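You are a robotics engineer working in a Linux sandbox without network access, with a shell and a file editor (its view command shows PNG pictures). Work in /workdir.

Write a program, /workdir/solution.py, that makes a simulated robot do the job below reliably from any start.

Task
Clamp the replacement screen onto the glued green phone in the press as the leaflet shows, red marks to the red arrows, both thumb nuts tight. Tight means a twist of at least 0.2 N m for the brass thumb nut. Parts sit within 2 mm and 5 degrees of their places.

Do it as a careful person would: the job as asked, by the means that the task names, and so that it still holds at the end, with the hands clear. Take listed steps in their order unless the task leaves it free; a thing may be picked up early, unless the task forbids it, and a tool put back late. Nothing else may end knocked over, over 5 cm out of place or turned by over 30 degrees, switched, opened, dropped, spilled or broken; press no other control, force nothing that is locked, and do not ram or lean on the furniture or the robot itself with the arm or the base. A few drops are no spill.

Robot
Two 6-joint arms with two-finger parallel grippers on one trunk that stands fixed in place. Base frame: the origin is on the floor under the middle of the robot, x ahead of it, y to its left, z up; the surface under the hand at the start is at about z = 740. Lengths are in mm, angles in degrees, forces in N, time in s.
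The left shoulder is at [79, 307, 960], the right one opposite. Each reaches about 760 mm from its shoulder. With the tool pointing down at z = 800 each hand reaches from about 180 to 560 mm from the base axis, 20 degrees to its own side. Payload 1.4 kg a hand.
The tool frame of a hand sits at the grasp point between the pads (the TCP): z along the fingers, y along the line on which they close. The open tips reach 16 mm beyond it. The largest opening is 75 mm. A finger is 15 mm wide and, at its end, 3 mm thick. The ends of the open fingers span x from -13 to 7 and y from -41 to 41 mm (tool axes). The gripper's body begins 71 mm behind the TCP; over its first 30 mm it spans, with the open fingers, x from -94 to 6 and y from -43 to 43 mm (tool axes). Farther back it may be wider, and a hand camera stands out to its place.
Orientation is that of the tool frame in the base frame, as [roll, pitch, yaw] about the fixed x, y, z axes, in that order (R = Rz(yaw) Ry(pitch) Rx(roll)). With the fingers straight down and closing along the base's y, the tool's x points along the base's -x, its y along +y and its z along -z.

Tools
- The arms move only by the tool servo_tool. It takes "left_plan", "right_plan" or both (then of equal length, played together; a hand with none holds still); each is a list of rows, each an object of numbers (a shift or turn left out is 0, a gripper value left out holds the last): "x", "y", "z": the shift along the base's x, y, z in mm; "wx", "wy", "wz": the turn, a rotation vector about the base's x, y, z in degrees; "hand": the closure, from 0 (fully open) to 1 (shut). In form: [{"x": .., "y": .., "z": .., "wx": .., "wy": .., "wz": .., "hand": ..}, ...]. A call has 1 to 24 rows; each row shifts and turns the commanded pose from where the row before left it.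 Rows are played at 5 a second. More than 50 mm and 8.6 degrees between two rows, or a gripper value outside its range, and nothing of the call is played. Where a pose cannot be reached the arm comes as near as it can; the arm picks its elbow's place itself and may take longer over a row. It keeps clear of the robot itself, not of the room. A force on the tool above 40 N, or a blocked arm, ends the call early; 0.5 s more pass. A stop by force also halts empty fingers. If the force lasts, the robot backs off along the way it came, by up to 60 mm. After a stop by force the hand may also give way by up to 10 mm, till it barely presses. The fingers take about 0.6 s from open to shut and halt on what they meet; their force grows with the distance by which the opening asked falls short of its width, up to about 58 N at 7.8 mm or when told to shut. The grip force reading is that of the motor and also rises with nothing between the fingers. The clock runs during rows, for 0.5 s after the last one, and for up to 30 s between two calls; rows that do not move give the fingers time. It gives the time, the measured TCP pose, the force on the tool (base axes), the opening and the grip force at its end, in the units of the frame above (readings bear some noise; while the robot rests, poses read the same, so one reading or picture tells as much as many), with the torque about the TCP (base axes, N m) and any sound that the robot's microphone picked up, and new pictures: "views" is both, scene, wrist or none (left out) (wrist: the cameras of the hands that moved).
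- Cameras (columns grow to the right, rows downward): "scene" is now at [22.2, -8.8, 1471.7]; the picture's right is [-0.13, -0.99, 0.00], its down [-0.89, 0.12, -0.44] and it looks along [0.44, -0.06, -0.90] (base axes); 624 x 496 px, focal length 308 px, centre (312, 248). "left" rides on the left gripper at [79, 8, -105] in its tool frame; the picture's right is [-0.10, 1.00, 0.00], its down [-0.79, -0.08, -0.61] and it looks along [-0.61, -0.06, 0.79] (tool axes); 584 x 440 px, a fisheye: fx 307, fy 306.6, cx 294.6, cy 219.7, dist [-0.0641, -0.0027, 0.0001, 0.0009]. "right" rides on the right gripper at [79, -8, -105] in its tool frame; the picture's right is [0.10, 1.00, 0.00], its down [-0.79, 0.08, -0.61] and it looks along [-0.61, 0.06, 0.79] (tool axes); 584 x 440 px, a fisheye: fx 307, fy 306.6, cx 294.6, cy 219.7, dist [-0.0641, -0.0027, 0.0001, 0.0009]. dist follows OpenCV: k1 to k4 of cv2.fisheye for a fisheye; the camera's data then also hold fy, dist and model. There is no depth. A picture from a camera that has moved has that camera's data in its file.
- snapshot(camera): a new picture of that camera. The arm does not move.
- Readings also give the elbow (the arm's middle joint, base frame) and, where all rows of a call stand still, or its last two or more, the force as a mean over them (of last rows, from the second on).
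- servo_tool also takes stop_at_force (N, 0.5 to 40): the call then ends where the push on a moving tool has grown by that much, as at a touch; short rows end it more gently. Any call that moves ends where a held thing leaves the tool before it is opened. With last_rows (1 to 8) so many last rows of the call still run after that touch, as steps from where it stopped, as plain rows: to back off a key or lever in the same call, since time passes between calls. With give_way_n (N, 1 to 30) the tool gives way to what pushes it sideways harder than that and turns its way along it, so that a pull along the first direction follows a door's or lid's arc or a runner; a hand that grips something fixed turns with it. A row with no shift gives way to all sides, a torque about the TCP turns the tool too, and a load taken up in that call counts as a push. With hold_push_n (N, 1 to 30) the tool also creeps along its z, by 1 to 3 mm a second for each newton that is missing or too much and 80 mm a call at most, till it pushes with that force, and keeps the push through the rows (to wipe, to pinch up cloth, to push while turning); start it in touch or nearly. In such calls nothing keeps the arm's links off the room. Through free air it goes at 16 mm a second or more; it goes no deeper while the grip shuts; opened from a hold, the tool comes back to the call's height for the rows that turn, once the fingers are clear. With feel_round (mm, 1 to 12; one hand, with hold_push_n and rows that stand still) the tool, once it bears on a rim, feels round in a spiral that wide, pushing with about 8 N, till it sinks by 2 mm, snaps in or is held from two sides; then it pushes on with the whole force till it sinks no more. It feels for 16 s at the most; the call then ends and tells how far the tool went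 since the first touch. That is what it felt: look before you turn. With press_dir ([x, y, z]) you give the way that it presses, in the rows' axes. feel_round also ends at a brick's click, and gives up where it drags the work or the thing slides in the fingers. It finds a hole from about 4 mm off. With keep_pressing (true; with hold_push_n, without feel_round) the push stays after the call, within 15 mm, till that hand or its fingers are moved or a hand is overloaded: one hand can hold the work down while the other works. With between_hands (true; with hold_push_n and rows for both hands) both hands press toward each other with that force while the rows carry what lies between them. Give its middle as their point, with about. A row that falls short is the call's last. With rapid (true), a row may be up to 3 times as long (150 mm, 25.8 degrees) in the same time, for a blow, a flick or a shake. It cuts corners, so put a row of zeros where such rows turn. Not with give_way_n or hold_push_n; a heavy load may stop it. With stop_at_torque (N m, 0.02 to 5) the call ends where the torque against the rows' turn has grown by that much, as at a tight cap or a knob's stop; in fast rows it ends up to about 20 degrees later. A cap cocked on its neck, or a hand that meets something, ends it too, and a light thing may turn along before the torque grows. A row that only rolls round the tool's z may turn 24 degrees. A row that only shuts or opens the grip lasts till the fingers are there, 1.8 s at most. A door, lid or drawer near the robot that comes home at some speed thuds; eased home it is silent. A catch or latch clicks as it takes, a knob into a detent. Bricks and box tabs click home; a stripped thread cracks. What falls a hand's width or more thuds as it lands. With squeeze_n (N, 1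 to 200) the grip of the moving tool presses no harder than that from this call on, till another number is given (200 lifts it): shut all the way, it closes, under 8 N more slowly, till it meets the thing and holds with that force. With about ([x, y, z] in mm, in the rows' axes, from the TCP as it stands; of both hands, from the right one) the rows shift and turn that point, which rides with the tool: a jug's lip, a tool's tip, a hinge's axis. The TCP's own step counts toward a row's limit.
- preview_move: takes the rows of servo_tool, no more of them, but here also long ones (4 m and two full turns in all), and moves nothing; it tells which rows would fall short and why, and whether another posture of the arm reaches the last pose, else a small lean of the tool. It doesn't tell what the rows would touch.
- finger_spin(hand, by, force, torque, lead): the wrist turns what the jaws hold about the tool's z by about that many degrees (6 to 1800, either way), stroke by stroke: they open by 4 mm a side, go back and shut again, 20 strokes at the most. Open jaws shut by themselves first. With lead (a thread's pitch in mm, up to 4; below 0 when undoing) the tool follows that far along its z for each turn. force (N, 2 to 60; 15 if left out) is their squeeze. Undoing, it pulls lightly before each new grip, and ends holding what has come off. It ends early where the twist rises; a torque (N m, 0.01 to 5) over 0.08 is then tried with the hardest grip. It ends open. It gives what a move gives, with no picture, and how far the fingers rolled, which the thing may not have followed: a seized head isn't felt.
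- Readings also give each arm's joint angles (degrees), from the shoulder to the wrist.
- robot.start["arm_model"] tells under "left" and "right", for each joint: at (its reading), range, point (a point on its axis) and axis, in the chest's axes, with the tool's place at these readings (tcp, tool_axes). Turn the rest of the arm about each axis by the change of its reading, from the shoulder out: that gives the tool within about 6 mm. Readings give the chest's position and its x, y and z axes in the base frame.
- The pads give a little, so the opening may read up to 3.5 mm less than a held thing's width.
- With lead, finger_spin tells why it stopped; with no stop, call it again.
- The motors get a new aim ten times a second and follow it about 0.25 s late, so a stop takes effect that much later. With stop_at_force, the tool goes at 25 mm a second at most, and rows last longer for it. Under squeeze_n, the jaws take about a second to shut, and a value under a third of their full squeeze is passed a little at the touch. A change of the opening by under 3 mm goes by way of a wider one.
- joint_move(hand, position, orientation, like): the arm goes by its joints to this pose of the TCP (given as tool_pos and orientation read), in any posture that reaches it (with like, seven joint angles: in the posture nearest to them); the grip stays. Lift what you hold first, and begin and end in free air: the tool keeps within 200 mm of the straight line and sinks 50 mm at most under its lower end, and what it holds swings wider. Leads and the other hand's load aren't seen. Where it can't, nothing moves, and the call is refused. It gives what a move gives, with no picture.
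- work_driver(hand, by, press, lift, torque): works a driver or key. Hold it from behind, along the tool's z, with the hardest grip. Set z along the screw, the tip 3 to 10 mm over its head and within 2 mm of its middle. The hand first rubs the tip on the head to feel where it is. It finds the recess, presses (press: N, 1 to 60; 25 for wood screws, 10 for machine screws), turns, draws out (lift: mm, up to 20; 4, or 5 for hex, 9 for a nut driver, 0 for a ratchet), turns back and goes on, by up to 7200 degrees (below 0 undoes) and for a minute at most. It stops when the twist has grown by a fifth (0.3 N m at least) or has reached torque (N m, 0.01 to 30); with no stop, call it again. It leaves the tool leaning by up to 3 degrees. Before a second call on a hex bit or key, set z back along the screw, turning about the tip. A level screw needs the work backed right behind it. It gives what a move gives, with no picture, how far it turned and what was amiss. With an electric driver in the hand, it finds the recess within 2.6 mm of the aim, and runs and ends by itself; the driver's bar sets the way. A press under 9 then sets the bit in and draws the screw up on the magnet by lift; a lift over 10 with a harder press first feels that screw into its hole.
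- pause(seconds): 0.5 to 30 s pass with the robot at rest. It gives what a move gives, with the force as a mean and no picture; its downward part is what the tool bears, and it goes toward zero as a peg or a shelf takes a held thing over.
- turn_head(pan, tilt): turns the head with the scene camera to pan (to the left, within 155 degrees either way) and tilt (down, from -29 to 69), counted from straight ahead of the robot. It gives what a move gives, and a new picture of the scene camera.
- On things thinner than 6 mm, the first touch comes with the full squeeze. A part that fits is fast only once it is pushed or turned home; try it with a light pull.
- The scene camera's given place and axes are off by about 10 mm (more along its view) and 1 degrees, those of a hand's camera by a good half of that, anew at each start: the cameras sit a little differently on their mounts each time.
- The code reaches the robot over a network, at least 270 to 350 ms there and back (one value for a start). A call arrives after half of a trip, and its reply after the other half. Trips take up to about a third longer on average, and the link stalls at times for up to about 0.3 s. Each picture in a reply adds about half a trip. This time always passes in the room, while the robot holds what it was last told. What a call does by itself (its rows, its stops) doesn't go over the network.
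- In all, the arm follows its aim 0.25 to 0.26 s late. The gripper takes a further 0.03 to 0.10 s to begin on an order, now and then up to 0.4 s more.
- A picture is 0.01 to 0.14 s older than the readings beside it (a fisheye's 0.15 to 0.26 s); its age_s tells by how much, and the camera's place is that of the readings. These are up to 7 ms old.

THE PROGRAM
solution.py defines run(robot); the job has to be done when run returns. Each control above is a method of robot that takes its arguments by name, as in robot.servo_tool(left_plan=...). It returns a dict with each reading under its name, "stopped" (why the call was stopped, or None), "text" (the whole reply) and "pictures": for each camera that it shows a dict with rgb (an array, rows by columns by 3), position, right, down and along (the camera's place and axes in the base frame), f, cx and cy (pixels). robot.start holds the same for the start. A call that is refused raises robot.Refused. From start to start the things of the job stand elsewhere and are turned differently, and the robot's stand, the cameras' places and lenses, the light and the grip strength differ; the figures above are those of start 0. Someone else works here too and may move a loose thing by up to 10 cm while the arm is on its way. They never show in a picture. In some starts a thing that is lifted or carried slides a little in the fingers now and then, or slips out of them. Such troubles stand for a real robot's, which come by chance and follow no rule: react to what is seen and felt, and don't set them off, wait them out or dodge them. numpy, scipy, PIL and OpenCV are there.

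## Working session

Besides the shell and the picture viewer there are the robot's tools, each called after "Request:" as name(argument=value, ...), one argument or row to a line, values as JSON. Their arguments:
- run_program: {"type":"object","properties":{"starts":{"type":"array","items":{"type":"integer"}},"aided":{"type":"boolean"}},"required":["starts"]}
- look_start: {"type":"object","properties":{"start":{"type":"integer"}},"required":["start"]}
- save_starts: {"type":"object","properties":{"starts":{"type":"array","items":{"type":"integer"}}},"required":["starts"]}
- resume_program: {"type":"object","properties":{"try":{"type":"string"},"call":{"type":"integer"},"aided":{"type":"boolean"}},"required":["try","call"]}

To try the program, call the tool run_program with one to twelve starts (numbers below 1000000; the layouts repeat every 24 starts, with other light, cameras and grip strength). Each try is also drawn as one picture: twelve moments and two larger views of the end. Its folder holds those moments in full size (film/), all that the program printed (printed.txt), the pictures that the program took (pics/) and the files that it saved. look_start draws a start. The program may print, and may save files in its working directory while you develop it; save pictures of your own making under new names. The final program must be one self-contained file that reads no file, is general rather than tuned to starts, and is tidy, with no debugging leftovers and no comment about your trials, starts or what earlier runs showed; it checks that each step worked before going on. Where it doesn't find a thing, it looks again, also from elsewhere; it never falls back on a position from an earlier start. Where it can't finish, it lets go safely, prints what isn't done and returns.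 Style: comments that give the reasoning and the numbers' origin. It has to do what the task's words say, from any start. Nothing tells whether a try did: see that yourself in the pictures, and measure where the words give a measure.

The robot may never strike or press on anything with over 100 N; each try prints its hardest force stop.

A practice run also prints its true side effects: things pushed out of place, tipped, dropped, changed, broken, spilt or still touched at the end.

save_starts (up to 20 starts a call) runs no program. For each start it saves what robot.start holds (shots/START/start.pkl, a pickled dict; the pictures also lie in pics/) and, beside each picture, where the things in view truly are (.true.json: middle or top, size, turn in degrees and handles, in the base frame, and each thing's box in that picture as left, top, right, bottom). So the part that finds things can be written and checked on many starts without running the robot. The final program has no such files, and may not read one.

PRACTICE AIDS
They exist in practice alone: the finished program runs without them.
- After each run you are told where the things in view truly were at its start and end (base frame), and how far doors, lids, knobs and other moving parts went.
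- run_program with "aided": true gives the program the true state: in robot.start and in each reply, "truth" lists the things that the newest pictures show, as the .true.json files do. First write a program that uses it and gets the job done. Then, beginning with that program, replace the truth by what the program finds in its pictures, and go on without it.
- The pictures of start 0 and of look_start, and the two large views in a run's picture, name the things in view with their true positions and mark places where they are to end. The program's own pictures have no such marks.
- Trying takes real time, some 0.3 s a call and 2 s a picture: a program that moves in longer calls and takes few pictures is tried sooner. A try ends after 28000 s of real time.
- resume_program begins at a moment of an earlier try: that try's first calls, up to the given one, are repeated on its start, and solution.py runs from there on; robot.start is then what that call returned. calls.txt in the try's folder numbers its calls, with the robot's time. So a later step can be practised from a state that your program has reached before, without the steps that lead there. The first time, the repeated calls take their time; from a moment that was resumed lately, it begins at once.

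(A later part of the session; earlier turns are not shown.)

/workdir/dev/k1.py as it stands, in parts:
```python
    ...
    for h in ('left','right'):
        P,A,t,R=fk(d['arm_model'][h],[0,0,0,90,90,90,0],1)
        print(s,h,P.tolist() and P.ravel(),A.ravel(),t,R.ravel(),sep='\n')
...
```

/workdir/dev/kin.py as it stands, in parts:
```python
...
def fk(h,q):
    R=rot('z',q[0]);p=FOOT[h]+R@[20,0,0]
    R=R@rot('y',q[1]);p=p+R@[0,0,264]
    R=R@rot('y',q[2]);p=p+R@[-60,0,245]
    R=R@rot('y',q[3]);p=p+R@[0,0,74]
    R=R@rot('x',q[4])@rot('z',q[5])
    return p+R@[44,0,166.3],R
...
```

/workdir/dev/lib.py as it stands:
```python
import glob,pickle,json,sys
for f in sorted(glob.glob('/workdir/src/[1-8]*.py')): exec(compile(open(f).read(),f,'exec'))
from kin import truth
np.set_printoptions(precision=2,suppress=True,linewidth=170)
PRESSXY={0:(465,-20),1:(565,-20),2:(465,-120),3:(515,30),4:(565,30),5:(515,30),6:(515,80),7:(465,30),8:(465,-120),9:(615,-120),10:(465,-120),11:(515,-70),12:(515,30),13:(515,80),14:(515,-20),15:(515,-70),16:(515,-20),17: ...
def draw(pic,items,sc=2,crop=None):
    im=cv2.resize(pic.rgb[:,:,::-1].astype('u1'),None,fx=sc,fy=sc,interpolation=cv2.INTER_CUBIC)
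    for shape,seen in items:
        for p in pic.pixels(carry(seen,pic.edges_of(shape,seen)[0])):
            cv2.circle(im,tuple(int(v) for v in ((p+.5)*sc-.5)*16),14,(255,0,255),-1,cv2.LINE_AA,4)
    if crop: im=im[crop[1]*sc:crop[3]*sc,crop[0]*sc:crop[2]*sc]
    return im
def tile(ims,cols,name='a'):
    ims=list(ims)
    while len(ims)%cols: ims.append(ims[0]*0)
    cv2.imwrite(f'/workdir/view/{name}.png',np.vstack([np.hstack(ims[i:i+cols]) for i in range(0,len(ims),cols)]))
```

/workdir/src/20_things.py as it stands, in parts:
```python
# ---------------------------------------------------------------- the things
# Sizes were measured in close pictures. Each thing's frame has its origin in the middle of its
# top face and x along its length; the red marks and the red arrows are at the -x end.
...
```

View /workdir/view/a.png

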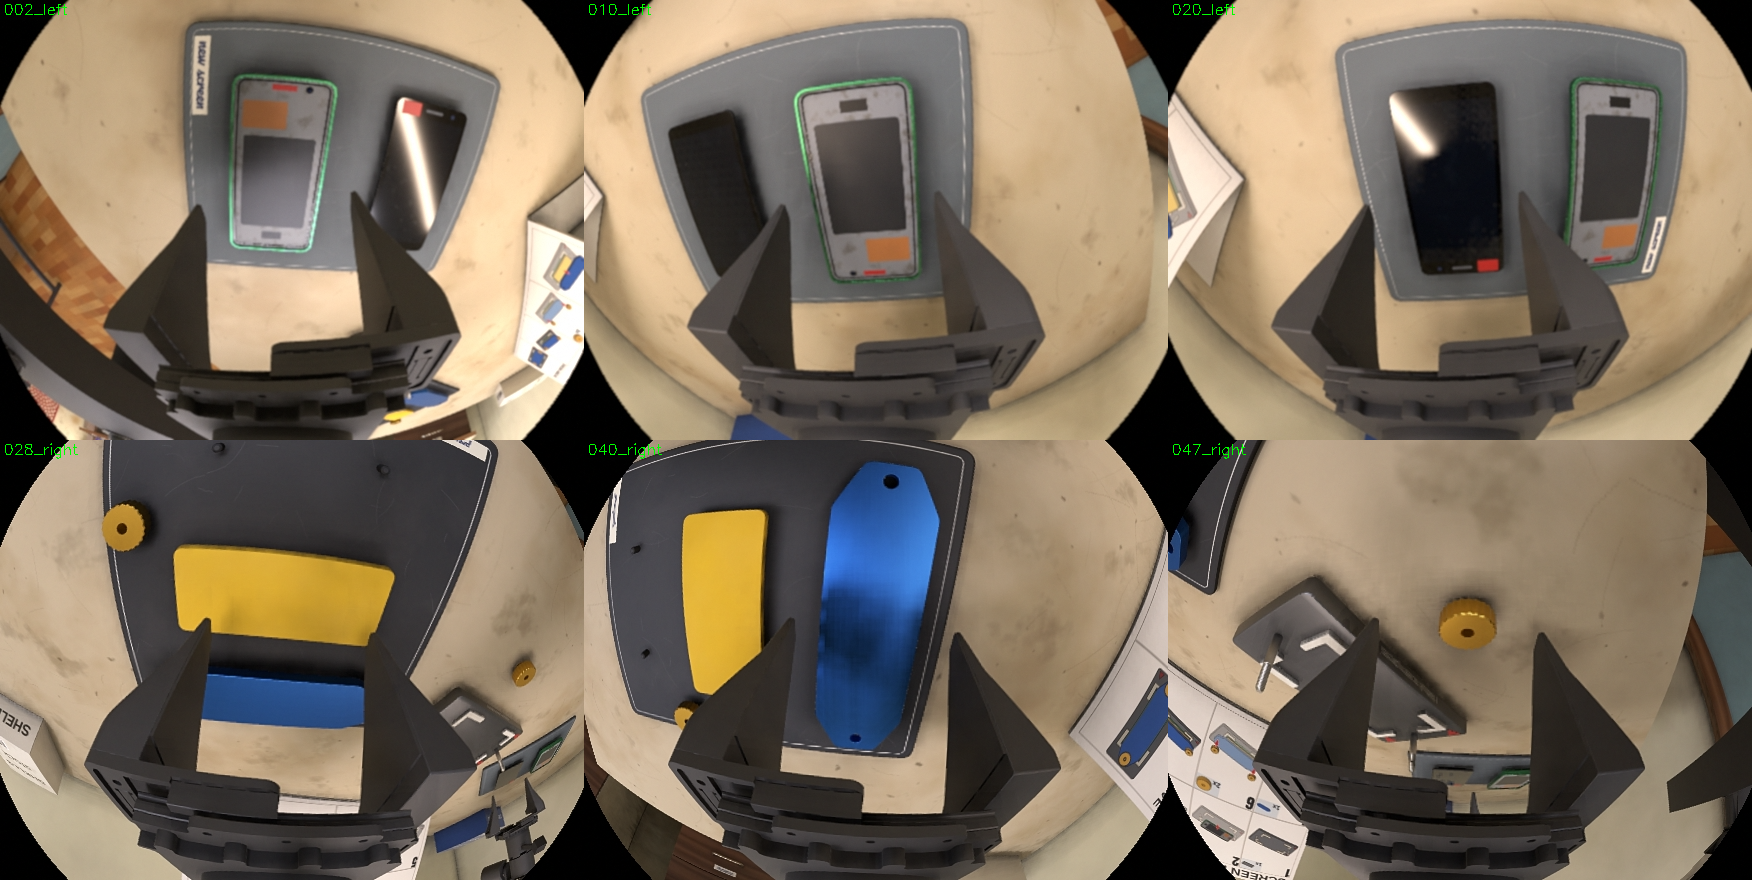

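```bash
cd /workdir/dev && cat > a11.py <<'E'
from kin import *
import pickle
for f in ('005','007'):
    L=pickle.load(open(f'../runs/{f}_start0/log.pkl','rb'))
    prev={}
    for e in L:
        h=e['h'];j=e['r'][h+'_joint angles'];s=-1 if h=='left' else 1
        q=np.array([s*j[0],j[1],j[3],j[4],s*(j[5]-90),s*j[6]])
        p,R=fk(h,q)
        print(e['tag'][:6].ljust(6),h[0],q,'dp',p-e['meas'][0],'lag',e['qc']-q,'mv',np.round(e['qc']-prev.get(h,e['qc']),1))
        prev[h]=e['qc']
print(L[-1]['r']['text'])
E
python3 a11.py | cut -c1-220
```

```text
press  r [33.6 54.3 53.  62.7 -0.5 -0.7] dp [-0.42  0.41  0.1 ] lag [ 0.13  0.85 -0.63 -0.22  0.28 -0.55] mv [0. 0. 0. 0. 0. 0.]
press  r [33.3 64.2 38.4 61.8 -0.4 -1.5] dp [ 0.05 -0.34 -0.07] lag [-0.21  0.79 -0.05 -0.13 -0.09 -0.35] mv [ -0.6   9.8 -14.   -0.8  -0.3  -0.6]
press  r [34.2 61.3 54.9 64.3 -0.3 34. ] dp [ 0.07 -0.06  0.1 ] lag [ 0.2  -1.25  0.6   0.16  0.3   0.4 ] mv [ 1.3 -4.9 17.1  2.8  0.5 36.2]
press  r [ 34.4  55.1  60.1  57.7 -11.8 -54.1] dp [-0.09 -0.05 -0.07] lag [ 0.21 -1.35  0.4  -0.6  -0.5  -0.36] mv [  0.2  -6.3   5.   -7.4 -12.3 -88.9]
press  r [ 35.3  57.8  56.1  61.9  -4.5 -54.1] dp [0.18 0.28 0.25] lag [ 0.24  1.19 -0.45  0.55  0.43 -0.25] mv [ 0.9  5.2 -4.9  5.4  8.2  0.1]
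press  r [ 35.   57.8  64.5  50.5 -11.6 -54.1] dp [ 0.11  0.23 -0.  ] lag [-0.39 -1.27  0.13 -0.31 -0.7  -0.36] mv [ -0.9  -2.5   9.  -12.3  -8.2  -0.1]
press  r [ 36.3  57.8  55.8  65.4 -10.3 -83. ] dp [-0.48  0.32 -0.11] lag [ 0.03 -0.03 -0.6   0.51  0.36 -0.57] mv [  1.7   1.2  -9.4  15.7   2.4 -29.1]
press  r [27.1 59.3 52.6 67.6 -0.5 -3.6] dp [-0.26  0.25 -0.22] lag [-0.28  0.13  0.63 -0.25  0.5   0.42] mv [-9.5  1.7 -2.   1.4  9.9 80.4]
press  r [21.8 53.8 65.9 61.5 -0.3 60.8] dp [-0.11  0.35  0.06] lag [-0.2  -1.62  0.98 -0.56  0.3   0.8 ] mv [-5.2 -7.2 13.7 -6.4  0.  64.8]
press  r [33.  57.3 54.2 65.1  9.  72.3] dp [ 0.01 -0.14 -0.32] lag [ 0.05  0.32  0.17 -0.03  0.56  0.5 ] mv [ 11.4   5.4 -12.5   4.1   9.6  11.2]
press  r [40.5 57.8 53.6 48.3 -1.  -3.4] dp [-0.13 -0.15  0.02] lag [ 0.21  0.68  0.14 -0.47 -0.47 -0.63] mv [  7.7   0.9  -0.6 -17.2 -11.  -76.8]
press  r [ 33.9  52.2  64.3  51.4  -8.4 -34.6] dp [-0.37  0.43 -0.39] lag [-0.25 -1.56  0.97  0.51 -0.42 -0.8 ] mv [ -7.1  -7.8  11.5   4.1  -7.4 -31.4]
j0     r [ 33.5  52.1  64.6  51.4  -8.4 -34.9] dp [ 0.23 -0.23 -0.24] lag [-0.15 -1.46  0.67  0.51 -0.42 -0.5 ] mv [-0.3 -0.   0.  -0.   0.   0. ]
j0     r [ 33.3  52.1  64.6  51.4  -8.4 -35. ] dp [ 0.14  0.22 -0.04] lag [-0.25 -1.46  0.67  0.51 -0.42 -0.4 ] mv [-0.3  0.   0.   0.  -0.  -0. ]
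j0     r [ 33.   52.   64.7  51.5  -8.4 -35.1] dp [ 0.01 -0.44  0.2 ] lag [-0.25 -1.36  0.57  0.41 -0.42 -0.3 ] mv [-0.3  0.  -0.   0.   0.   0. ]
j0     r [ 32.7  52.   64.7  51.6  -8.4 -35.1] dp [-0.47 -0.22  0.37] lag [-0.25 -1.36  0.57  0.31 -0.42 -0.3 ] mv [-0.3  0.  -0.   0.   0.  -0. ]
j0     r [ 32.4  52.   64.7  51.8  -8.4 -35.2] dp [-0.05  0.54  0.13] lag [-0.25 -1.36  0.57  0.11 -0.42 -0.2 ] mv [-0.3 -0.   0.  -0.   0.   0. ]
j0     r [ 32.5  52.   64.7  51.8  -8.4 -35.1] dp [-0.27  0.38  0.03] lag [-0.05 -1.36  0.57  0.11 -0.42 -0.3 ] mv [ 0.3  0.  -0.   0.  -0.  -0. ]
j0     r [ 32.7  52.   64.7  51.8  -8.4 -35.1] dp [-0.39  0.42 -0.07] lag [ 0.05 -1.36  0.57  0.11 -0.42 -0.3 ] mv [ 0.3 -0.   0.  -0.   0.   0. ]
j0     r [ 32.9  51.8  65.1  51.7  -8.5 -35.1] dp [0.33 0.24 0.37] lag [ 0.15 -1.16  0.17  0.21 -0.32 -0.3 ] mv [ 0.3 -0.   0.   0.  -0.  -0. ]
j0     r [ 33.1  51.8  65.2  51.7  -8.5 -35.3] dp [0.51 0.02 0.52] lag [ 0.25 -1.16  0.07  0.21 -0.32 -0.1 ] mv [0.3 0.  0.  0.  0.  0. ]
j0     r [ 33.4  51.8  65.2  51.7  -8.5 -35.3] dp [0.82 0.05 0.22] lag [ 0.25 -1.16  0.07  0.21 -0.32 -0.1 ] mv [ 0.3  0.   0.   0.  -0.  -0. ]
j0     r [ 33.6  51.8  65.2  51.7  -8.5 -35.3] dp [ 0.49 -0.04  0.12] lag [ 0.35 -1.16  0.07  0.21 -0.32 -0.1 ] mv [ 0.3  0.   0.   0.   0.  -0. ]
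j0     r [ 34.   51.8  65.2  51.8  -8.6 -35.4] dp [-0.14 -0.24 -0.2 ] lag [ 0.25 -1.16  0.07  0.11 -0.22 -0.  ] mv [ 0.3 -0.   0.  -0.   0.   0. ]
j0     r [ 34.3  51.8  65.2  51.8  -8.6 -35.4] dp [-0.16 -0.04 -0.2 ] lag [ 0.25 -1.16  0.07  0.11 -0.22 -0.  ] mv [ 0.3  0.  -0.   0.  -0.  -0. ]
j0     r [ 34.7  51.8  65.2  51.9  -8.6 -35.4] dp [ 0.07  0.41 -0.22] lag [ 0.15 -1.16  0.07  0.01 -0.22 -0.  ] mv [ 0.3 -0.   0.  -0.   0.   0. ]
j0     r [ 34.4  51.8  65.2  52.   -8.6 -35.4] dp [ 0.06 -0.12  0.16] lag [ 0.15 -1.16  0.07 -0.09 -0.22 -0.  ] mv [-0.3  0.  -0.   0.  -0.  -0. ]
j0     r [ 34.4  51.8  65.2  52.   -8.6 -35.4] dp [-0.24 -0.02 -0.14] lag [-0.15 -1.16  0.07 -0.09 -0.22 -0.  ] mv [-0.3 -0.   0.  -0.   0.   0. ]
j0     r [ 34.2  51.8  65.2  52.   -8.6 -35.4] dp [-0.19 -0.22 -0.44] lag [-0.25 -1.16  0.07 -0.09 -0.22 -0.  ] mv [-0.3  0.  -0.   0.   0.  -0. ]
j0     r [ 33.9  51.7  65.2  51.9  -8.6 -35.4] dp [-0.12  0.05  0.29] lag [-0.25 -1.06  0.07  0.01 -0.22 -0.  ] mv [-0.3  0.   0.   0.  -0.   0. ]
j1     r [ 33.9  51.7  65.2  52.   -8.6 -35.4] dp [-0.47 -0.18 -0.23] lag [-0.25 -1.36  0.07 -0.09 -0.22 -0.  ] mv [-0.  -0.3 -0.   0.   0.  -0. ]
j1     r [ 33.9  51.7  65.   52.2  -8.6 -35.4] dp [-0.11  0.03 -0.37] lag [-0.25 -1.66  0.27 -0.29 -0.22 -0.  ] mv [ 0.  -0.3 -0.   0.  -0.  -0. ]
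j1     r [ 33.8  51.5  65.   52.2  -8.7 -35.4] dp [-0.    0.13 -0.15] lag [-0.15 -1.76  0.27 -0.29 -0.12 -0.  ] mv [-0.  -0.3  0.  -0.   0.  -0. ]
j1     r [ 33.8  50.8  65.   52.   -8.6 -35.4] dp [ 0.42 -0.23 -0.31] lag [-0.15 -1.36  0.27 -0.09 -0.22 -0.  ] mv [ 0.  -0.3 -0.   0.   0.   0. ]
j1     r [ 33.8  50.6  64.9  52.2  -8.6 -35.4] dp [0.21 0.43 0.23] lag [-0.15 -1.46  0.37 -0.29 -0.22 -0.  ] mv [ 0.  -0.3  0.  -0.   0.   0. ]
j1     r [ 33.8  50.6  64.9  52.1  -8.6 -35.4] dp [0.07 0.17 0.06] lag [-0.15 -1.16  0.37 -0.19 -0.22 -0.  ] mv [ 0.   0.3 -0.   0.  -0.   0. ]
j1     r [ 33.8  50.6  65.   52.2  -8.6 -35.4] dp [-0.11 -0.06 -0.33] lag [-0.15 -0.86  0.27 -0.29 -0.22 -0.  ] mv [ 0.   0.3  0.   0.  -0.  -0. ]
j1     r [ 33.8  50.6  65.   52.2  -8.6 -35.4] dp [-0.31  0.14 -0.13] lag [-0.15 -0.56  0.27 -0.29 -0.22 -0.  ] mv [ 0.   0.3 -0.   0.   0.   0. ]
j1     r [ 33.8  50.6  65.   52.2  -8.7 -35.4] dp [-0.48  0.39 -0.03] lag [-0.15 -0.26  0.27 -0.29 -0.12 -0.  ] mv [-0.   0.3  0.  -0.   0.   0. ]
j1     r [ 33.8  50.6  65.   52.2  -8.7 -35.4] dp [-0.08  0.49  0.17] lag [-0.15  0.04  0.27 -0.29 -0.12 -0.  ] mv [ 0.   0.3  0.  -0.  -0.   0. ]
j1     r [ 33.8  50.7  65.2  52.   -8.7 -35.4] dp [-0.22  0.36 -0.41] lag [-0.15  0.24  0.07 -0.09 -0.12 -0.  ] mv [-0.   0.3 -0.   0.   0.  -0. ]
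j1     r [ 33.8  50.7  65.1  52.2  -8.7 -35.4] dp [-0.2   0.28 -0.01] lag [-0.15  0.54  0.17 -0.29 -0.12 -0.  ] mv [ 0.   0.3 -0.   0.  -0.  -0. ]
j1     r [ 33.8  50.7  65.1  52.1  -8.7 -35.4] dp [0.26 0.11 0.02] lag [-0.15  0.84  0.17 -0.19 -0.12 -0.  ] mv [ 0.   0.3  0.  -0.   0.   0. ]
j1     r [ 33.8  51.   65.2  52.1  -8.7 -35.4] dp [-0.24  0.14 -0.37] lag [-0.15  0.84  0.07 -0.19 -0.12 -0.  ] mv [0.  0.3 0.  0.  0.  0. ]
j1     r [ 33.8  51.1  65.   52.3  -8.7 -35.4] dp [0.02 0.42 0.47] lag [-0.15  0.44  0.27 -0.39 -0.12 -0.  ] mv [ 0.  -0.3  0.   0.  -0.  -0. ]
j1     r [ 33.8  51.1  65.   52.   -8.7 -35.4] dp [ 0.28  0.23 -0.15] lag [-0.15  0.14  0.27 -0.09 -0.12 -0.  ] mv [ 0.  -0.3 -0.   0.   0.  -0. ]
j1     r [ 33.8  51.1  65.   52.   -8.7 -35.4] dp [ 0.28  0.33 -0.15] lag [-0.15 -0.16  0.27 -0.09 -0.12 -0.  ] mv [ 0.  -0.3  0.  -0.   0.   0. ]
j1     r [ 33.8  51.1  64.7  52.5  -8.7 -35.4] dp [-0.19  0.01 -0.11] lag [-0.15 -0.46  0.57 -0.59 -0.12 -0.  ] mv [ 0.  -0.3  0.  -0.  -0.   0. ]
j2     r [ 33.8  51.1  64.7  52.2  -8.7 -35.4] dp [-0.23 -0.08 -0.54] lag [-0.15 -0.46  0.17 -0.29 -0.12 -0.  ] mv [ 0.   0.  -0.4  0.   0.   0. ]
j2     r [ 33.8  51.1  64.6  52.2  -8.7 -35.4] dp [ 0.    0.21 -0.28] lag [-0.15 -0.46 -0.13 -0.29 -0.12 -0.  ] mv [-0.  -0.  -0.4  0.   0.  -0. ]
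j2     r [ 33.8  51.   64.2  51.9  -8.7 -35.4] dp [-0.24  0.39  0.08] lag [-0.15 -0.36 -0.13  0.01 -0.12 -0.  ] mv [ 0.  -0.  -0.4 -0.  -0.   0. ]
j2     r [ 33.8  51.   63.8  52.1  -8.7 -35.4] dp [-0.14  0.46  0.37] lag [-0.15 -0.36 -0.13 -0.19 -0.12 -0.  ] mv [ 0.  -0.  -0.4  0.   0.  -0. ]
j2     r [ 33.8  51.   62.7  52.6  -8.7 -35.4] dp [-0.19  0.17  0.36] lag [-0.15 -0.36  0.57 -0.69 -0.12 -0.  ] mv [ 0.  -0.  -0.4 -0.   0.   0. ]
j2     r [ 33.8  51.   62.9  52.4  -8.7 -35.4] dp [-0.31  0.49 -0.01] lag [-0.15 -0.36  0.77 -0.49 -0.12 -0.  ] mv [-0.   0.   0.4  0.   0.  -0. ]
j2     r [ 33.8  51.   63.6  52.2  -8.7 -35.4] dp [-0.25 -0.01  0.27] lag [-0.15 -0.36  0.47 -0.29 -0.12 -0.  ] mv [ 0.   0.   0.4 -0.  -0.   0. ]
j2     r [ 33.8  51.   64.2  52.1  -8.6 -35.4] dp [-0.28 -0.02  0.21] lag [-0.15 -0.36  0.27 -0.19 -0.22 -0.  ] mv [ 0.   0.   0.4  0.   0.  -0. ]
j2     r [ 33.8  51.   64.3  52.1  -8.7 -35.4] dp [0.03 0.23 0.45] lag [-0.15 -0.36  0.57 -0.19 -0.12 -0.  ] mv [ 0.   0.   0.4 -0.  -0.   0. ]
j2     r [ 33.7  51.   64.6  52.   -8.7 -35.4] dp [ 0.57 -0.1   0.3 ] lag [-0.05 -0.36  0.67 -0.09 -0.12 -0.  ] mv [ 0.  -0.   0.4 -0.   0.   0. ]
j2     r [ 33.8  51.   65.2  52.1  -8.7 -35.4] dp [-0.04  0.14  0.23] lag [-0.15 -0.36  0.47 -0.19 -0.12 -0.  ] mv [-0.   0.   0.4  0.   0.  -0. ]
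j2     r [ 33.7  51.   65.7  51.9  -8.7 -35.4] dp [ 0.16 -0.34  0.61] lag [-0.05 -0.36  0.37  0.01 -0.12 -0.  ] mv [ 0.   0.   0.4 -0.   0.   0. ]
j2     r [ 33.7  51.   65.9  51.9  -8.7 -35.4] dp [-0.02 -0.23  0.31] lag [-0.05 -0.36  0.57  0.01 -0.12 -0.  ] mv [ 0.  -0.   0.4  0.   0.   0. ]
j2     r [ 33.7  51.1  66.1  51.9  -8.7 -35.4] dp [ 0.31 -0.14  0.  ] lag [-0.05 -0.46  0.77  0.01 -0.12 -0.  ] mv [ 0.   0.   0.4 -0.  -0.   0. ]
j2     r [ 33.8  51.   66.1  52.   -8.7 -35.4] dp [-0.02  0.45  0.59] lag [-0.15 -0.36  0.37 -0.09 -0.12 -0.  ] mv [ 0.  -0.  -0.4  0.   0.  -0. ]
j2     r [ 33.8  51.   66.1  51.9  -8.7 -35.4] dp [-0.16  0.39  0.51] lag [-0.15 -0.36 -0.03  0.01 -0.12 -0.  ] mv [ 0.   0.  -0.4 -0.  -0.   0. ]
j2     r [ 33.7  51.   65.6  52.1  -8.7 -35.4] dp [0.39 0.08 0.22] lag [-0.05 -0.36  0.07 -0.19 -0.12 -0.  ] mv [-0.  -0.  -0.4  0.   0.  -0. ]
j2     r [ 33.8  51.   65.2  52.2  -8.7 -35.4] dp [-0.4  0.3  0.2] lag [-0.15 -0.36  0.07 -0.29 -0.12 -0.  ] mv [ 0.   0.  -0.4 -0.   0.   0. ]
j3     r [ 33.8  51.   65.   52.1  -8.7 -35.4] dp [-0.28  0.22 -0.06] lag [-0.15 -0.36  0.27 -0.79 -0.12 -0.  ] mv [ 0.   0.   0.  -0.6 -0.   0. ]
j3     r [ 33.7  51.   65.   51.3  -8.7 -35.4] dp [ 0.03 -0.49  0.17] lag [-0.05 -0.36  0.27 -0.59 -0.12 -0.  ] mv [ 0.   0.  -0.  -0.6  0.   0. ]
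j3     r [ 33.7  51.   65.1  50.2  -8.7 -35.4] dp [ 0.2  -0.08 -0.01] lag [-0.05 -0.36  0.17 -0.09 -0.12 -0.  ] mv [ 0.   0.   0.  -0.6 -0.  -0. ]
j3     r [ 33.7  51.   65.   50.2  -8.7 -35.4] dp [0.43 0.01 0.46] lag [-0.05 -0.36  0.27 -0.69 -0.12 -0.  ] mv [-0.  -0.   0.  -0.6  0.   0. ]
j3     r [ 33.8  51.   64.8  49.4  -8.7 -35.4] dp [ 0.04 -0.21  0.36] lag [-0.15 -0.36  0.47 -0.49 -0.12 -0.  ] mv [ 0.   0.   0.  -0.6  0.   0. ]
j3     r [ 33.8  51.   64.9  49.3  -8.7 -35.4] dp [0.06 0.64 0.23] lag [-0.15 -0.36  0.37  0.21 -0.12 -0.  ] mv [-0.  -0.   0.   0.6 -0.   0. ]
j3     r [ 33.8  51.   65.   49.9  -8.7 -35.4] dp [-0.29  0.23 -0.31] lag [-0.15 -0.36  0.27  0.21 -0.12 -0.  ] mv [0.  0.  0.  0.6 0.  0. ]
j3     r [ 33.8  51.   65.   50.5  -8.7 -35.4] dp [-0.01  0.31  0.15] lag [-0.15 -0.36  0.27  0.21 -0.12 -0.  ] mv [ 0.  -0.   0.   0.6  0.   0. ]
j3     r [ 33.8  51.   65.   51.   -8.7 -35.4] dp [0.02 0.33 0.17] lag [-0.15 -0.36  0.27  0.31 -0.12 -0.  ] mv [ 0.  -0.   0.   0.6 -0.  -0. ]
j3     r [ 33.9  51.   65.   51.5  -8.7 -35.4] dp [-0.03  0.35 -0.1 ] lag [-0.25 -0.36  0.27  0.41 -0.12 -0.  ] mv [0.  0.  0.  0.6 0.  0. ]
j3     r [ 33.8  51.   65.   51.9  -8.7 -35.4] dp [0.03 0.5  0.09] lag [-0.15 -0.36  0.27  0.61 -0.12 -0.  ] mv [ 0.   0.  -0.   0.6 -0.  -0. ]
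j3     r [ 33.7  51.   65.   52.9  -8.7 -35.4] dp [ 0.35 -0.08  0.15] lag [-0.05 -0.36  0.27  0.21 -0.12 -0.  ] mv [ 0.  -0.   0.   0.6  0.   0. ]
j3     r [ 33.8  51.   65.   53.4  -8.7 -35.4] dp [0.11 0.63 0.46] lag [-0.15 -0.36  0.27  0.31 -0.12 -0.  ] mv [ 0.   0.   0.   0.6  0.  -0. ]
j3     r [ 33.8  51.   65.   54.   -8.7 -35.4] dp [-0.12  0.31  0.18] lag [-0.15 -0.36  0.27  0.31 -0.12 -0.  ] mv [ 0.  -0.   0.   0.6  0.   0. ]
j3     r [ 33.7  51.   64.8  54.3  -8.7 -35.4] dp [ 0.14 -0.22  0.13] lag [-0.05 -0.36  0.47 -0.59 -0.12 -0.  ] mv [ 0.   0.  -0.  -0.6 -0.  -0. ]
j3     r [ 33.7  51.   64.8  53.7  -8.7 -35.4] dp [ 0.37 -0.1   0.11] lag [-0.05 -0.36  0.47 -0.59 -0.12 -0.  ] mv [ 0.  -0.   0.  -0.6  0.   0. ]
j3     r [ 33.8  51.   64.8  53.7  -8.7 -35.4] dp [-0.19  0.2   0.11] lag [-0.15 -0.36  0.47 -1.19 -0.12 -0.  ] mv [ 0.   0.   0.  -0.6  0.  -0. ]
j3     r [ 33.7  51.   64.8  52.7  -8.7 -35.4] dp [ 0.33 -0.03  0.3 ] lag [-0.05 -0.36  0.47 -0.79 -0.12 -0.  ] mv [ 0.  -0.   0.  -0.6  0.   0. ]
j4     r [ 33.7  51.   64.8  52.6  -9.1 -35.4] dp [0.03 0.18 0.23] lag [-0.05 -0.36  0.47 -0.69 -0.32 -0.  ] mv [ 0.   0.   0.  -0.  -0.6  0. ]
j4     r [ 33.8  51.   64.9  52.3  -9.3 -35.3] dp [-0.51  0.02 -0.35] lag [-0.15 -0.36  0.37 -0.39 -0.72 -0.1 ] mv [ 0.  -0.   0.   0.  -0.6 -0. ]
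j4     r [ 33.7  51.   64.9  52.3  -9.9 -35.4] dp [-0.15 -0.34 -0.32] lag [-0.05 -0.36  0.37 -0.39 -0.72 -0.  ] mv [ 0.   0.  -0.   0.  -0.6  0. ]
j4     r [ 33.7  51.   64.9  52.3 -10.8 -35.4] dp [-0.52 -0.05 -0.25] lag [-0.05 -0.36  0.37 -0.39 -0.42 -0.  ] mv [ 0.  -0.   0.  -0.  -0.6  0. ]
j4     r [ 33.7  51.   64.9  52.3 -11.3 -35.4] dp [-0.35 -0.04 -0.09] lag [-0.05 -0.36  0.37 -0.39 -0.52 -0.  ] mv [ 0.   0.  -0.   0.  -0.6 -0. ]
j4     r [ 33.7  51.   64.9  52.4 -11.2 -35.4] dp [-0.04 -0.12 -0.03] lag [-0.05 -0.36  0.37 -0.49 -0.02 -0.  ] mv [ 0.  -0.   0.  -0.   0.6  0. ]
j4     r [ 33.7  51.   64.9  52.4 -11.2 -35.4] dp [-0.54  0.18 -0.33] lag [-0.05 -0.36  0.37 -0.49  0.58 -0.  ] mv [ 0.   0.  -0.   0.   0.6  0. ]
j4     r [ 33.7  51.   64.9  52.4 -10.6 -35.4] dp [-0.25 -0.38 -0.2 ] lag [-0.05 -0.36  0.37 -0.49  0.58 -0.  ] mv [ 0.  -0.   0.  -0.   0.6 -0. ]
j4     r [ 33.7  51.   64.9  52.3 -10.  -35.3] dp [-0.28 -0.17 -0.02] lag [-0.05 -0.36  0.37 -0.39  0.58 -0.1 ] mv [ 0.   0.   0.  -0.   0.6  0. ]
j4     r [ 33.7  51.   64.9  52.3  -9.6 -35.4] dp [-0.25 -0.17 -0.34] lag [-0.05 -0.36  0.37 -0.39  0.78 -0.  ] mv [ 0.  -0.   0.   0.   0.6 -0. ]
j4     r [ 33.7  51.   64.9  52.3  -8.8 -35.3] dp [-0.52  0.2  -0.36] lag [-0.05 -0.36  0.37 -0.39  0.58 -0.1 ] mv [0.  0.  0.  0.  0.6 0. ]
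j4     r [ 33.7  51.   64.9  52.3  -8.3 -35.4] dp [ 0.07 -0.35 -0.36] lag [-0.05 -0.36  0.37 -0.39  0.68 -0.  ] mv [ 0.   0.   0.  -0.   0.6  0. ]
j4     r [ 33.7  51.   64.9  52.3  -7.6 -35.3] dp [-0.27 -0.03 -0.43] lag [-0.05 -0.36  0.37 -0.39  0.58 -0.1 ] mv [ 0.  -0.   0.   0.   0.6  0. ]
j4     r [ 33.7  51.   64.9  52.3  -7.2 -35.4] dp [-0.15  0.46 -0.2 ] lag [-0.05 -0.36  0.37 -0.39  0.78 -0.  ] mv [ 0.   0.   0.   0.   0.6 -0. ]
j4     r [ 33.7  51.   64.9  52.3  -7.2 -35.4] dp [ 0.15 -0.44 -0.2 ] lag [-0.05 -0.36  0.37 -0.39  0.18 -0.  ] mv [ 0.   0.   0.   0.  -0.6  0. ]
j4     r [ 33.7  51.   64.9  52.3  -7.4 -35.4] dp [ 0.23 -0.35 -0.12] lag [-0.05 -0.36  0.37 -0.39 -0.22 -0.  ] mv [ 0.   0.   0.  -0.  -0.6  0. ]
j4     r [ 33.8  51.   64.9  52.3  -7.4 -35.3] dp [-0.01 -0.32 -0.42] lag [-0.15 -0.36  0.37 -0.39 -0.82 -0.1 ] mv [ 0.  -0.   0.   0.  -0.6 -0. ]
j4     r [ 33.8  51.   64.9  52.3  -8.1 -35.3] dp [-0.45  0.2  -0.35] lag [-0.15 -0.36  0.37 -0.39 -0.72 -0.1 ] mv [ 0.   0.   0.   0.  -0.6  0. ]
j5     r [ 33.8  51.   64.9  52.3  -8.1 -35.5] dp [-0.31 -0.06 -0.35] lag [-0.15 -0.36  0.37 -0.39 -0.72 -0.5 ] mv [ 0.   0.   0.   0.  -0.  -0.6]
j5     r [ 33.7  51.   64.9  52.3  -8.1 -36. ] dp [ 0.02 -0.69 -0.35] lag [-0.05 -0.36  0.37 -0.39 -0.72 -0.6 ] mv [ 0.   0.   0.   0.   0.  -0.6]
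j5     r [ 33.7  51.   64.9  52.3  -8.2 -36.8] dp [ 0.14 -0.55 -0.24] lag [-0.05 -0.36  0.37 -0.39 -0.62 -0.4 ] mv [ 0.   0.   0.   0.  -0.  -0.6]
j5     r [ 33.7  51.   64.9  52.3  -8.2 -37.2] dp [ 0.13 -0.45 -0.24] lag [-0.05 -0.36  0.37 -0.39 -0.62 -0.6 ] mv [ 0.   0.   0.   0.  -0.  -0.6]
j5     r [ 33.7  51.   64.9  52.3  -8.2 -38. ] dp [ 0.02 -0.54 -0.33] lag [-0.05 -0.36  0.37 -0.39 -0.62 -0.4 ] mv [ 0.   0.   0.   0.   0.  -0.6]
j5     r [ 33.8  50.9  64.9  52.2  -8.2 -37.8] dp [ 0.15 -0.02  0.61] lag [-0.15 -0.26  0.37 -0.29 -0.62 -0.  ] mv [ 0.   0.   0.   0.  -0.   0.6]
j5     r [ 33.7  51.   64.9  52.2  -8.4 -37.7] dp [ 0.13 -0.14 -0.02] lag [-0.05 -0.36  0.37 -0.29 -0.42  0.5 ] mv [0.  0.  0.  0.  0.  0.6]
j5     r [ 33.7  51.   64.9  52.2  -8.4 -37.1] dp [-0.11  0.1  -0.12] lag [-0.05 -0.36  0.37 -0.29 -0.42  0.5 ] mv [0.  0.  0.  0.  0.  0.6]
j5     r [ 33.7  51.   64.9  52.2  -8.4 -36.5] dp [-0.05  0.55 -0.43] lag [-0.05 -0.36  0.37 -0.29 -0.42  0.5 ] mv [ 0.   0.   0.   0.  -0.   0.6]
j5     r [ 33.7  51.   64.9  52.2  -8.4 -35.9] dp [ 0.02  0.3  -0.43] lag [-0.05 -0.36  0.37 -0.29 -0.42  0.5 ] mv [0.  0.  0.  0.  0.  0.6]
j5     r [ 33.7  51.   64.9  52.2  -8.4 -35.3] dp [ 0.09 -0.14 -0.43] lag [-0.05 -0.36  0.37 -0.29 -0.42  0.5 ] mv [ 0.   0.   0.   0.  -0.   0.6]
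j5     r [ 33.7  51.   64.9  52.2  -8.4 -34.7] dp [-0.15  0.22 -0.43] lag [-0.05 -0.36  0.37 -0.29 -0.42  0.5 ] mv [0.  0.  0.  0.  0.  0.6]
j5     r [ 33.7  50.9  64.9  52.2  -8.4 -34.2] dp [-0.01  0.08  0.28] lag [-0.05 -0.26  0.37 -0.29 -0.42  0.6 ] mv [0.  0.  0.  0.  0.  0.6]
j5     r [ 33.7  50.9  64.9  52.2  -8.4 -33.6] dp [-0.04  0.05  0.38] lag [-0.05 -0.26  0.37 -0.29 -0.42  0.6 ] mv [ 0.   0.  -0.   0.   0.   0.6]
j5     r [ 33.7  50.9  64.9  52.1  -8.4 -33.6] dp [ 0.11 -0.11  0.41] lag [-0.05 -0.26  0.37 -0.19 -0.42 -0.  ] mv [ 0.  -0.   0.  -0.   0.  -0.6]
j5     r [ 33.7  50.9  65.   52.   -8.4 -33.9] dp [-0.05  0.25  0.28] lag [-0.05 -0.26  0.27 -0.09 -0.42 -0.3 ] mv [ 0.   0.   0.   0.   0.  -0.6]
j5     r [ 33.7  50.9  65.   52.1  -8.5 -34.5] dp [-0.44  0.19  0.25] lag [-0.05 -0.26  0.27 -0.19 -0.32 -0.3 ] mv [ 0.   0.   0.   0.   0.  -0.6]
j5     r [ 33.7  50.9  65.   52.1  -8.5 -35. ] dp [-0.38  0.16  0.25] lag [-0.05 -0.26  0.27 -0.19 -0.32 -0.4 ] mv [ 0.   0.   0.   0.   0.  -0.6]
       r [ -5.1  14.6 111.9  53.9  -0.4  -5.8] dp [-0.05 -0.21  0.26] lag [-0.36 -0.96  0.65 -0.09  0.4   0.34] mv [-39.1 -37.   47.3   1.9   8.8  29.9]
press  l [-37.2  64.4  33.8  71.8  -0.2  -2.2] dp [ 0.22 -0.26  0.22] lag [-0.16  1.36 -1.69  0.34 -0.21 -0.13] mv [0. 0. 0. 0. 0. 0.]
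press  l [-37.8  68.8  37.   73.4  -0.2 -37.9] dp [-0.32 -0.39  0.24] lag [-0.24  0.74 -0.06  0.12  0.2  -0.14] mv [ -0.7   3.8   4.8   1.4   0.4 -35.7]
press  l [-38.1  62.6  45.7  63.8  11.1  50.5] dp [ 0.01 -0.26  0.37] lag [-0.17 -1.11  0.21 -0.62  0.62  0.26] mv [ -0.2  -8.1   9.  -10.3  11.7  88.8]
press  l [-38.8  67.4  37.7  70.5   4.3  50.5] dp [0.   0.34 0.15] lag [-0.32  1.21 -0.75  0.78 -0.42  0.28] mv [-0.9  7.1 -9.   8.1 -7.8  0. ]
press  l [-38.6  64.7  50.8  56.5  11.1  50.5] dp [-0.37 -0.21 -0.25] lag [ 0.33 -1.28  0.53 -0.67  0.62  0.26] mv [  0.9  -5.2  14.4 -15.5   7.8  -0. ]
press  l [-39.7  67.2  35.9  74.7  10.2  79.8] dp [-0.43 -0.05 -0.15] lag [-0.19  0.34  0.43 -0.31 -0.35  0.16] mv [ -1.6   4.1 -15.   18.6  -1.9  29.2]
press  l [-31.   67.9  38.1  74.6   0.6  -0.3] dp [ 0.07 -0.03 -0.25] lag [ 0.21 -0.56 -0.23  0.19 -0.6  -0.49] mv [  9.1  -0.2   1.5   0.4  -9.8 -80.7]
press  l [-26.2  58.   57.7  65.5   0.4 -65.6] dp [0.24 0.02 0.23] lag [ 0.23 -1.29  0.69 -0.6  -0.4  -0.37] mv [  4.8 -10.6  20.5  -9.9   0.  -65.2]
press  l [-36.6  66.7  36.1  74.1  -9.1 -76. ] dp [ 0.04  0.35 -0.32] lag [-0.15  0.91 -1.04  0.92 -0.63 -0.55] mv [-10.8  10.9 -23.3  10.1  -9.7 -10.6]
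press  l [-43.6  70.9  29.3  59.9   0.2   0.6] dp [-0.26 -0.41  0.02] lag [-0.29  0.1   0.07 -0.27  0.18  0.44] mv [ -7.1   3.4  -5.7 -15.4  10.1  77.6]
press  l [-37.7  58.8  51.8  57.6   7.5  31.2] dp [-0.02  0.11 -0.52] lag [ 0.3  -1.33  0.82 -0.4   0.52  0.51] mv [  6.5 -13.5  23.2  -2.4   7.6  30.7]
       l [  5.1  14.5 112.1  54.4   0.5   5.9] dp [-0.03  0.01 -0.25] lag [ 0.36 -0.86  0.45 -0.59 -0.5  -0.44] mv [ 42.9 -43.8  59.9  -3.4  -8.  -26.2]
phone  l [ -6.6  30.2 105.4  44.1  -0.2 102.8] dp [0.38 0.04 0.11] lag [-0.19  0.46  0.55 -0.71  0.2   0.41] mv [0. 0. 0. 0. 0. 0.]
phone  l [ -2.7  34.7 104.4  44.7   8.5 112.3] dp [-0.47 -0.27 -0.21] lag [ 0.38  0.5  -0.61  0.2   0.72  0.69] mv [ 4.5  4.5 -2.2  1.5  9.2  9.8]
phone  l [-2.4 37.1 96.4 42.3  3.  28. ] dp [0.45 0.32 0.19] lag [ 0.04  0.38 -0.09 -0.52 -0.68 -0.45] mv [ -0.    2.3  -7.5  -3.1  -6.9 -85.4]
phone  l [  8.1  45.   88.5  52.1   7.5 -50.9] dp [-0.21  0.16 -0.44] lag [ 0.2   0.57 -0.57  0.64  0.33 -0.38] mv [ 10.7   8.1  -8.4  11.    5.5 -78.8]
screen l [-11.5  47.7  75.6  56.    0.2  97.9] dp [ 0.06 -0.36  0.05] lag [-0.05  1.   -1.1   0.8  -0.2   0.55] mv [-19.8   3.1 -13.4   4.1  -7.8 149.7]
screen l [ -8.1  51.1  73.9  57.1   9.  107.1] dp [-0.13  0.42 -0.04] lag [ 0.22  1.2  -1.25  0.93  0.55  0.27] mv [ 3.7  3.6 -1.9  1.2  9.6  8.9]
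screen l [-7.8 56.1 61.6 57.6  2.6 22.8] dp [ 0.05 -0.17  0.17] lag [ 0.24  0.74 -0.65 -0.01 -0.69 -0.43] mv [  0.3   4.5 -11.7  -0.4  -7.6 -85. ]
screen l [  1.2  64.   51.6  68.9   8.  -57.9] dp [-0.12  0.34 -0.16] lag [ 0.24  0.61 -0.24  0.38  0.52 -0.27] mv [  9.    7.8  -9.6  11.7   6.6 -80.5]
pad    r [   7.6   25.5  112.6   41.2   -0.4 -104.2] dp [-0.17  0.11  0.25] lag [-0.23  0.61  0.63 -0.54  0.4  -0.43] mv [0. 0. 0. 0. 0. 0.]
pad    r [   3.    30.1  111.7   41.3   -8.8 -109. ] dp [0.07 0.08 0.15] lag [-0.31  0.92 -0.76  0.08 -0.63 -0.59] mv [-4.7  4.9 -2.3  0.7 -9.4 -5. ]
pad    r [  2.3  32.5 103.9  38.9  -2.4 -20.4] dp [0.43 0.21 0.44] lag [-0.2   0.78 -0.41 -0.38  0.7   0.57] mv [-0.6  2.3 -7.4 -2.9  7.7 89.8]
pad    r [-9.2 38.8 99.7 46.3 -8.  57.6] dp [-0.15  0.36 -0.41] lag [-0.3   0.53 -0.35  0.29 -0.51  0.51] mv [-11.6   6.   -4.1   8.1  -6.8  77.9]
plate  r [  10.4   41.5   86.8   51.3   -0.4 -101.1] dp [-0.32 -0.48  0.13] lag [ 0.11  0.72 -0.61  0.29  0.4  -0.39] mv [  20.     2.9  -13.2    5.     8.5 -159.6]
plate  r [   6.9   45.4   84.4   52.2   -9.  -104.9] dp [-0.28 -0.22 -0.01] lag [-0.22  0.93 -0.61  0.35 -0.64 -0.65] mv [-3.8  4.1 -2.4  1.  -9.6 -4.1]
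plate  r [  6.2  49.3  74.1  51.6  -1.9 -16.4] dp [ 0.03  0.19 -0.01] lag [-0.28  0.77 -0.42 -0.15  0.52  0.37] mv [ -0.8   3.7 -10.1  -1.1   8.3  89.5]
plate  r [-3.3 53.7 71.3 58.6 -8.3 63.6] dp [ 0.23  0.43 -0.07] lag [-0.4   0.9  -0.5   0.37 -0.7   0.35] mv [-9.6  4.5 -2.9  7.5 -7.6 80. ]
       r [28.7 39.3 87.6 54.2 -0.6 29.3] dp [-0.2   0.17  0.19] lag [ 0.09 -1.25  0.87 -0.72  0.6  -0.51] mv [ 32.5 -16.5  17.7  -5.5   9.  -35.2]
nut    r [34.6 43.8 87.9 47.6 -0.7 34.4] dp [ 0.06 -0.16 -0.05] lag [ 0.25  0.7   0.54 -0.54  0.7   0.45] mv [ 6.1  6.4 -0.  -6.4  0.   6.1]
nut    r [ 37.5  32.9 111.7  17.8  -7.2 -20.6] dp [-0.26  0.04  0.31] lag [ 0.18 -1.06  0.42 -0.37 -0.26 -0.5 ] mv [  2.8 -12.7  23.7 -29.6  -7.5 -55.9]
       r [40.7 46.5 82.6 50.1 -0.8 40.5] dp [-0.49 -0.43 -0.36] lag [ 0.27  0.95 -0.88  0.73  0.8   0.47] mv [  3.3  15.6 -30.4  33.4   7.5  62.1]
       l [  8.6  11.3 116.   58.5  29.3 100. ] dp [0.2  0.11 0.07] lag [ 0.23 -0.75  0.51 -0.5   0.31  0.17] mv [  7.4 -54.1  65.2 -11.3  21.1 158.3]
side   l [-20.4  17.6 112.5  37.4  29.5  66.2] dp [-0.34  0.14 -0.03] lag [-11.19   3.33  -2.37  -8.6   -0.25 -13.1 ] mv [-40.4  10.4  -6.4 -29.2  -0.4 -47.1]
       l [25.6 30.6 88.1 62.9 -1.7 26.3] dp [-0.02 -0.09 -0.04] lag [ -8.93 -10.22  15.5   -6.88   1.7   -9.63] mv [ 48.3  -0.5  -6.5  27.2 -29.2 -36.4]
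       r [28.9 39.1 88.  52.9 -0.6 29.3] dp [-0.21 -0.31  0.18] lag [-0.11 -1.05  0.47  0.58  0.6  -0.51] mv [-12.2  -9.4   6.7   2.6   0.  -12.2]
       r [26.9 51.  63.9 59.5 -0.4 -3. ] dp [ 0.34 -0.25 -0.04] lag [-0.18  1.01 -0.88  0.48  0.11 -0.27] mv [ -2.1  14.  -25.4   6.5  -0.3 -32.1]
stud   r [26.9 54.9 67.2 52.2 -0.4 -2.9] dp [ 0.35 -0.24 -0.15] lag [-0.18  0.81  0.66 -0.77  0.11 -0.37] mv [ 0.   3.7  4.8 -8.5  0.   0. ]
pull   r [27.  54.9 67.9 51.5 -0.1 -3.1] dp [ 0.18 -0.09 -0.26] lag [-0.28  0.81 -0.04 -0.07 -0.19 -0.17] mv [0. 0. 0. 0. 0. 0.]
pull   r [26.9 54.9 67.9 51.6  0.2 -3.4] dp [-0.13  0.14  0.39] lag [-1.51  0.94 -0.23 -0.35  2.38 -1.46] mv [-1.3  0.1 -0.2 -0.2  2.9 -1.6]
pull   r [26.7 55.  67.7 51.7  0.2 -4. ] dp [0.17 0.   0.23] lag [-2.63  1.04 -0.22 -0.84  5.23 -2.46] mv [-1.3  0.2 -0.2 -0.4  2.8 -1.6]
pull   r [26.6 55.2 67.4 51.9  0.4 -5.2] dp [0.08 0.19 0.35] lag [-3.86  1.09 -0.11 -1.64  7.86 -2.9 ] mv [-1.3  0.3 -0.2 -0.6  2.8 -1.6]
pull   r [25.1 55.2 67.3 51.1  0.8 -6.5] dp [-0.16  0.09  0.14] lag [-3.68  1.41 -0.21 -1.65 10.26 -3.27] mv [-1.3  0.3 -0.2 -0.8  2.8 -1.7]
pull   r [25.9 55.2 67.2 51.1  0.4 -4.7] dp [ 0.16  0.39 -0.14] lag [ 0.82  0.51  0.66  0.33 -0.69  1.43] mv [  5.3  -0.9   0.8   2.  -11.3   6.5]
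       r [26.5 55.2 67.4 51.5  0.3 -4. ] dp [-0.16  0.09 -0.2 ] lag [ 0.22  0.07  0.11  0.73 -0.59  0.73] mv [ 0.  -0.4 -0.3  0.8  0.   0. ]
       r [26.5 52.5 62.4 61.1  0.3 -3.8] dp [-0.08 -0.15 -0.58] lag [ 0.22 -1.01 -0.73  0.75 -0.59  0.53] mv [ 0.  -3.8 -5.8  9.6  0.   0. ]
       r [ 19.4  16.8 118.   36.3  -0.1  -3.2] dp [0.14 0.37 0.26] lag [-0.24 -0.97  0.87 -0.99 -0.39  0.4 ] mv [ -7.6 -35.7  57.2 -26.5  -0.2   0.5]
       r [ 20.7  16.  130.3  24.7  -0.1  -1.5] dp [-0.53 -0.29 -0.29] lag [ 0.41 -0.74  0.7  -0.96 -0.05  0.62] mv [  2.   -0.6  12.1 -11.6   0.3   1.9]
       r [ 20.8  23.3 133.4  12.7  -0.1  -1.4] dp [0.41 0.08 0.29] lag [ 0.31  0.84  0.44 -0.68 -0.05  0.52] mv [  0.    8.9   2.8 -11.7   0.    0. ]
push   r [ 19.5  23.4 133.5  12.7  -0.1  -2.8] dp [-0.22 -0.02 -0.22] lag [-0.93  0.82  0.27 -0.82  1.86 -1.  ] mv [-2.5  0.1 -0.1 -0.1  1.9 -2.9]
push   r [ 17.3  23.4 133.5  12.8  -0.7  -5. ] dp [-0.35 -0.24 -0.03] lag [-1.27  1.02  0.13 -1.31  4.36 -1.72] mv [-2.5  0.2 -0.1 -0.4  1.9 -2.9]
push   r [ 15.3  23.4 133.4  12.7  -1.2  -7.3] dp [0.63 0.47 0.13] lag [-1.78  1.33  0.02 -1.86  6.74 -2.35] mv [-2.5  0.3 -0.2 -0.6  1.9 -2.9]
push   r [ 20.7  23.4 133.4  12.7   1.9  -1.7] dp [ 0.06 -0.05  0.18] lag [ 0.41  0.74  0.44 -0.68 -2.05  0.82] mv [ 7.6 -0.6  0.4  1.2 -5.7  8.8]
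       r [ 21.1  12.9 129.6  28.4   1.   -1.2] dp [ 0.11 -0.18  0.2 ] lag [ 0.01 -0.76 -0.41  0.27 -1.15  0.32] mv [  0.  -12.   -4.6  16.6   0.    0. ]
clock: 114.0
left_tool_pos: [367.8, 475.5, 884.2]
left_orientation: [179.0, -2.1, 179.4]
left_force: [-1.6, -0.5, 0.1]
left_torque: [0.02, -0.09, -0.04]
left_gripper_width: 74.7
left_grip_force: 0.1
left_joint angles: [-25.7, 30.7, 0.0, 87.8, 63.0, 91.8, -26.3]
left_elbow: [199.9, 367.6, 1186.9]
right_tool_pos: [313.4, -206.1, 815.1]
right_orientation: [-178.8, 9.1, -157.7]
right_force: [-0.1, -0.1, -0.6]
right_torque: [-0.02, 0.0, 0.01]
right_gripper_width: 0.0
right_grip_force: 21.2
right_joint angles: [21.1, 12.9, 0.0, 129.6, 28.4, 91.0, -1.2]
right_elbow: [132.8, -273.4, 1217.4]
right joints allow a turn about the tool's z of: [120.0, -120.0]
chest position: [0.0, -0.1, 960.0]
chest axes: [[1.0, 0.0, 0.0], [0.0, 1.0, 0.0], [0.0, 0.0, 1.0]]
head pan, tilt: [-7.4, 63.8]
```

```bash
cd /workdir/dev && cat > a12.py <<'E'
from lib import *
for cam,name,half in (('scene','a',14),('wrist','b',26)):
  ims=[]
  for s in range(24):
    for c in (['scene'] if cam=='scene' else ['left','right']):
      im=cv2.imread(f'../shots/{s}/pics/000_{c}.png')
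      st=pickle.load(open(f'../shots/{s}/start.pkl','rb'))
      im=st['pictures'][c]['rgb'][:,:,::-1]
      for t in json.load(open(f'../shots/{s}/pics/000_{c}.true.json'))['things']:
        if 'nut' in t['name']:
            b=t['box'];x,y=(b[0]+b[2])/2,(b[1]+b[3])/2
            p=cv2.getRectSubPix(np.ascontiguousarray(im),(2*half,2*half),(x,y))
            p=cv2.resize(p,(156,156),interpolation=cv2.INTER_CUBIC);cv2.putText(p,str(s),(2,12),0,.45,(255,0,255));ims.append(p)
  tile(ims,10,name)
for s in (0,5,9):
    st=pickle.load(open(f'../shots/{s}/start.pkl','rb'));print(st['chest position'],[ (j['point'],j['range']) for j in st['arm_model']['right']['joints']] if 'joints' in st['arm_model']['right'] else st['arm_model'])
E
python3 a12.py
```

```text
Traceback (most recent call last):
  File "/workdir/dev/a12.py", line 11, in <module>
    b=t['box'];x,y=(b[0]+b[2])/2,(b[1]+b[3])/2
      ~^^^^^^^
KeyError: 'box'
```

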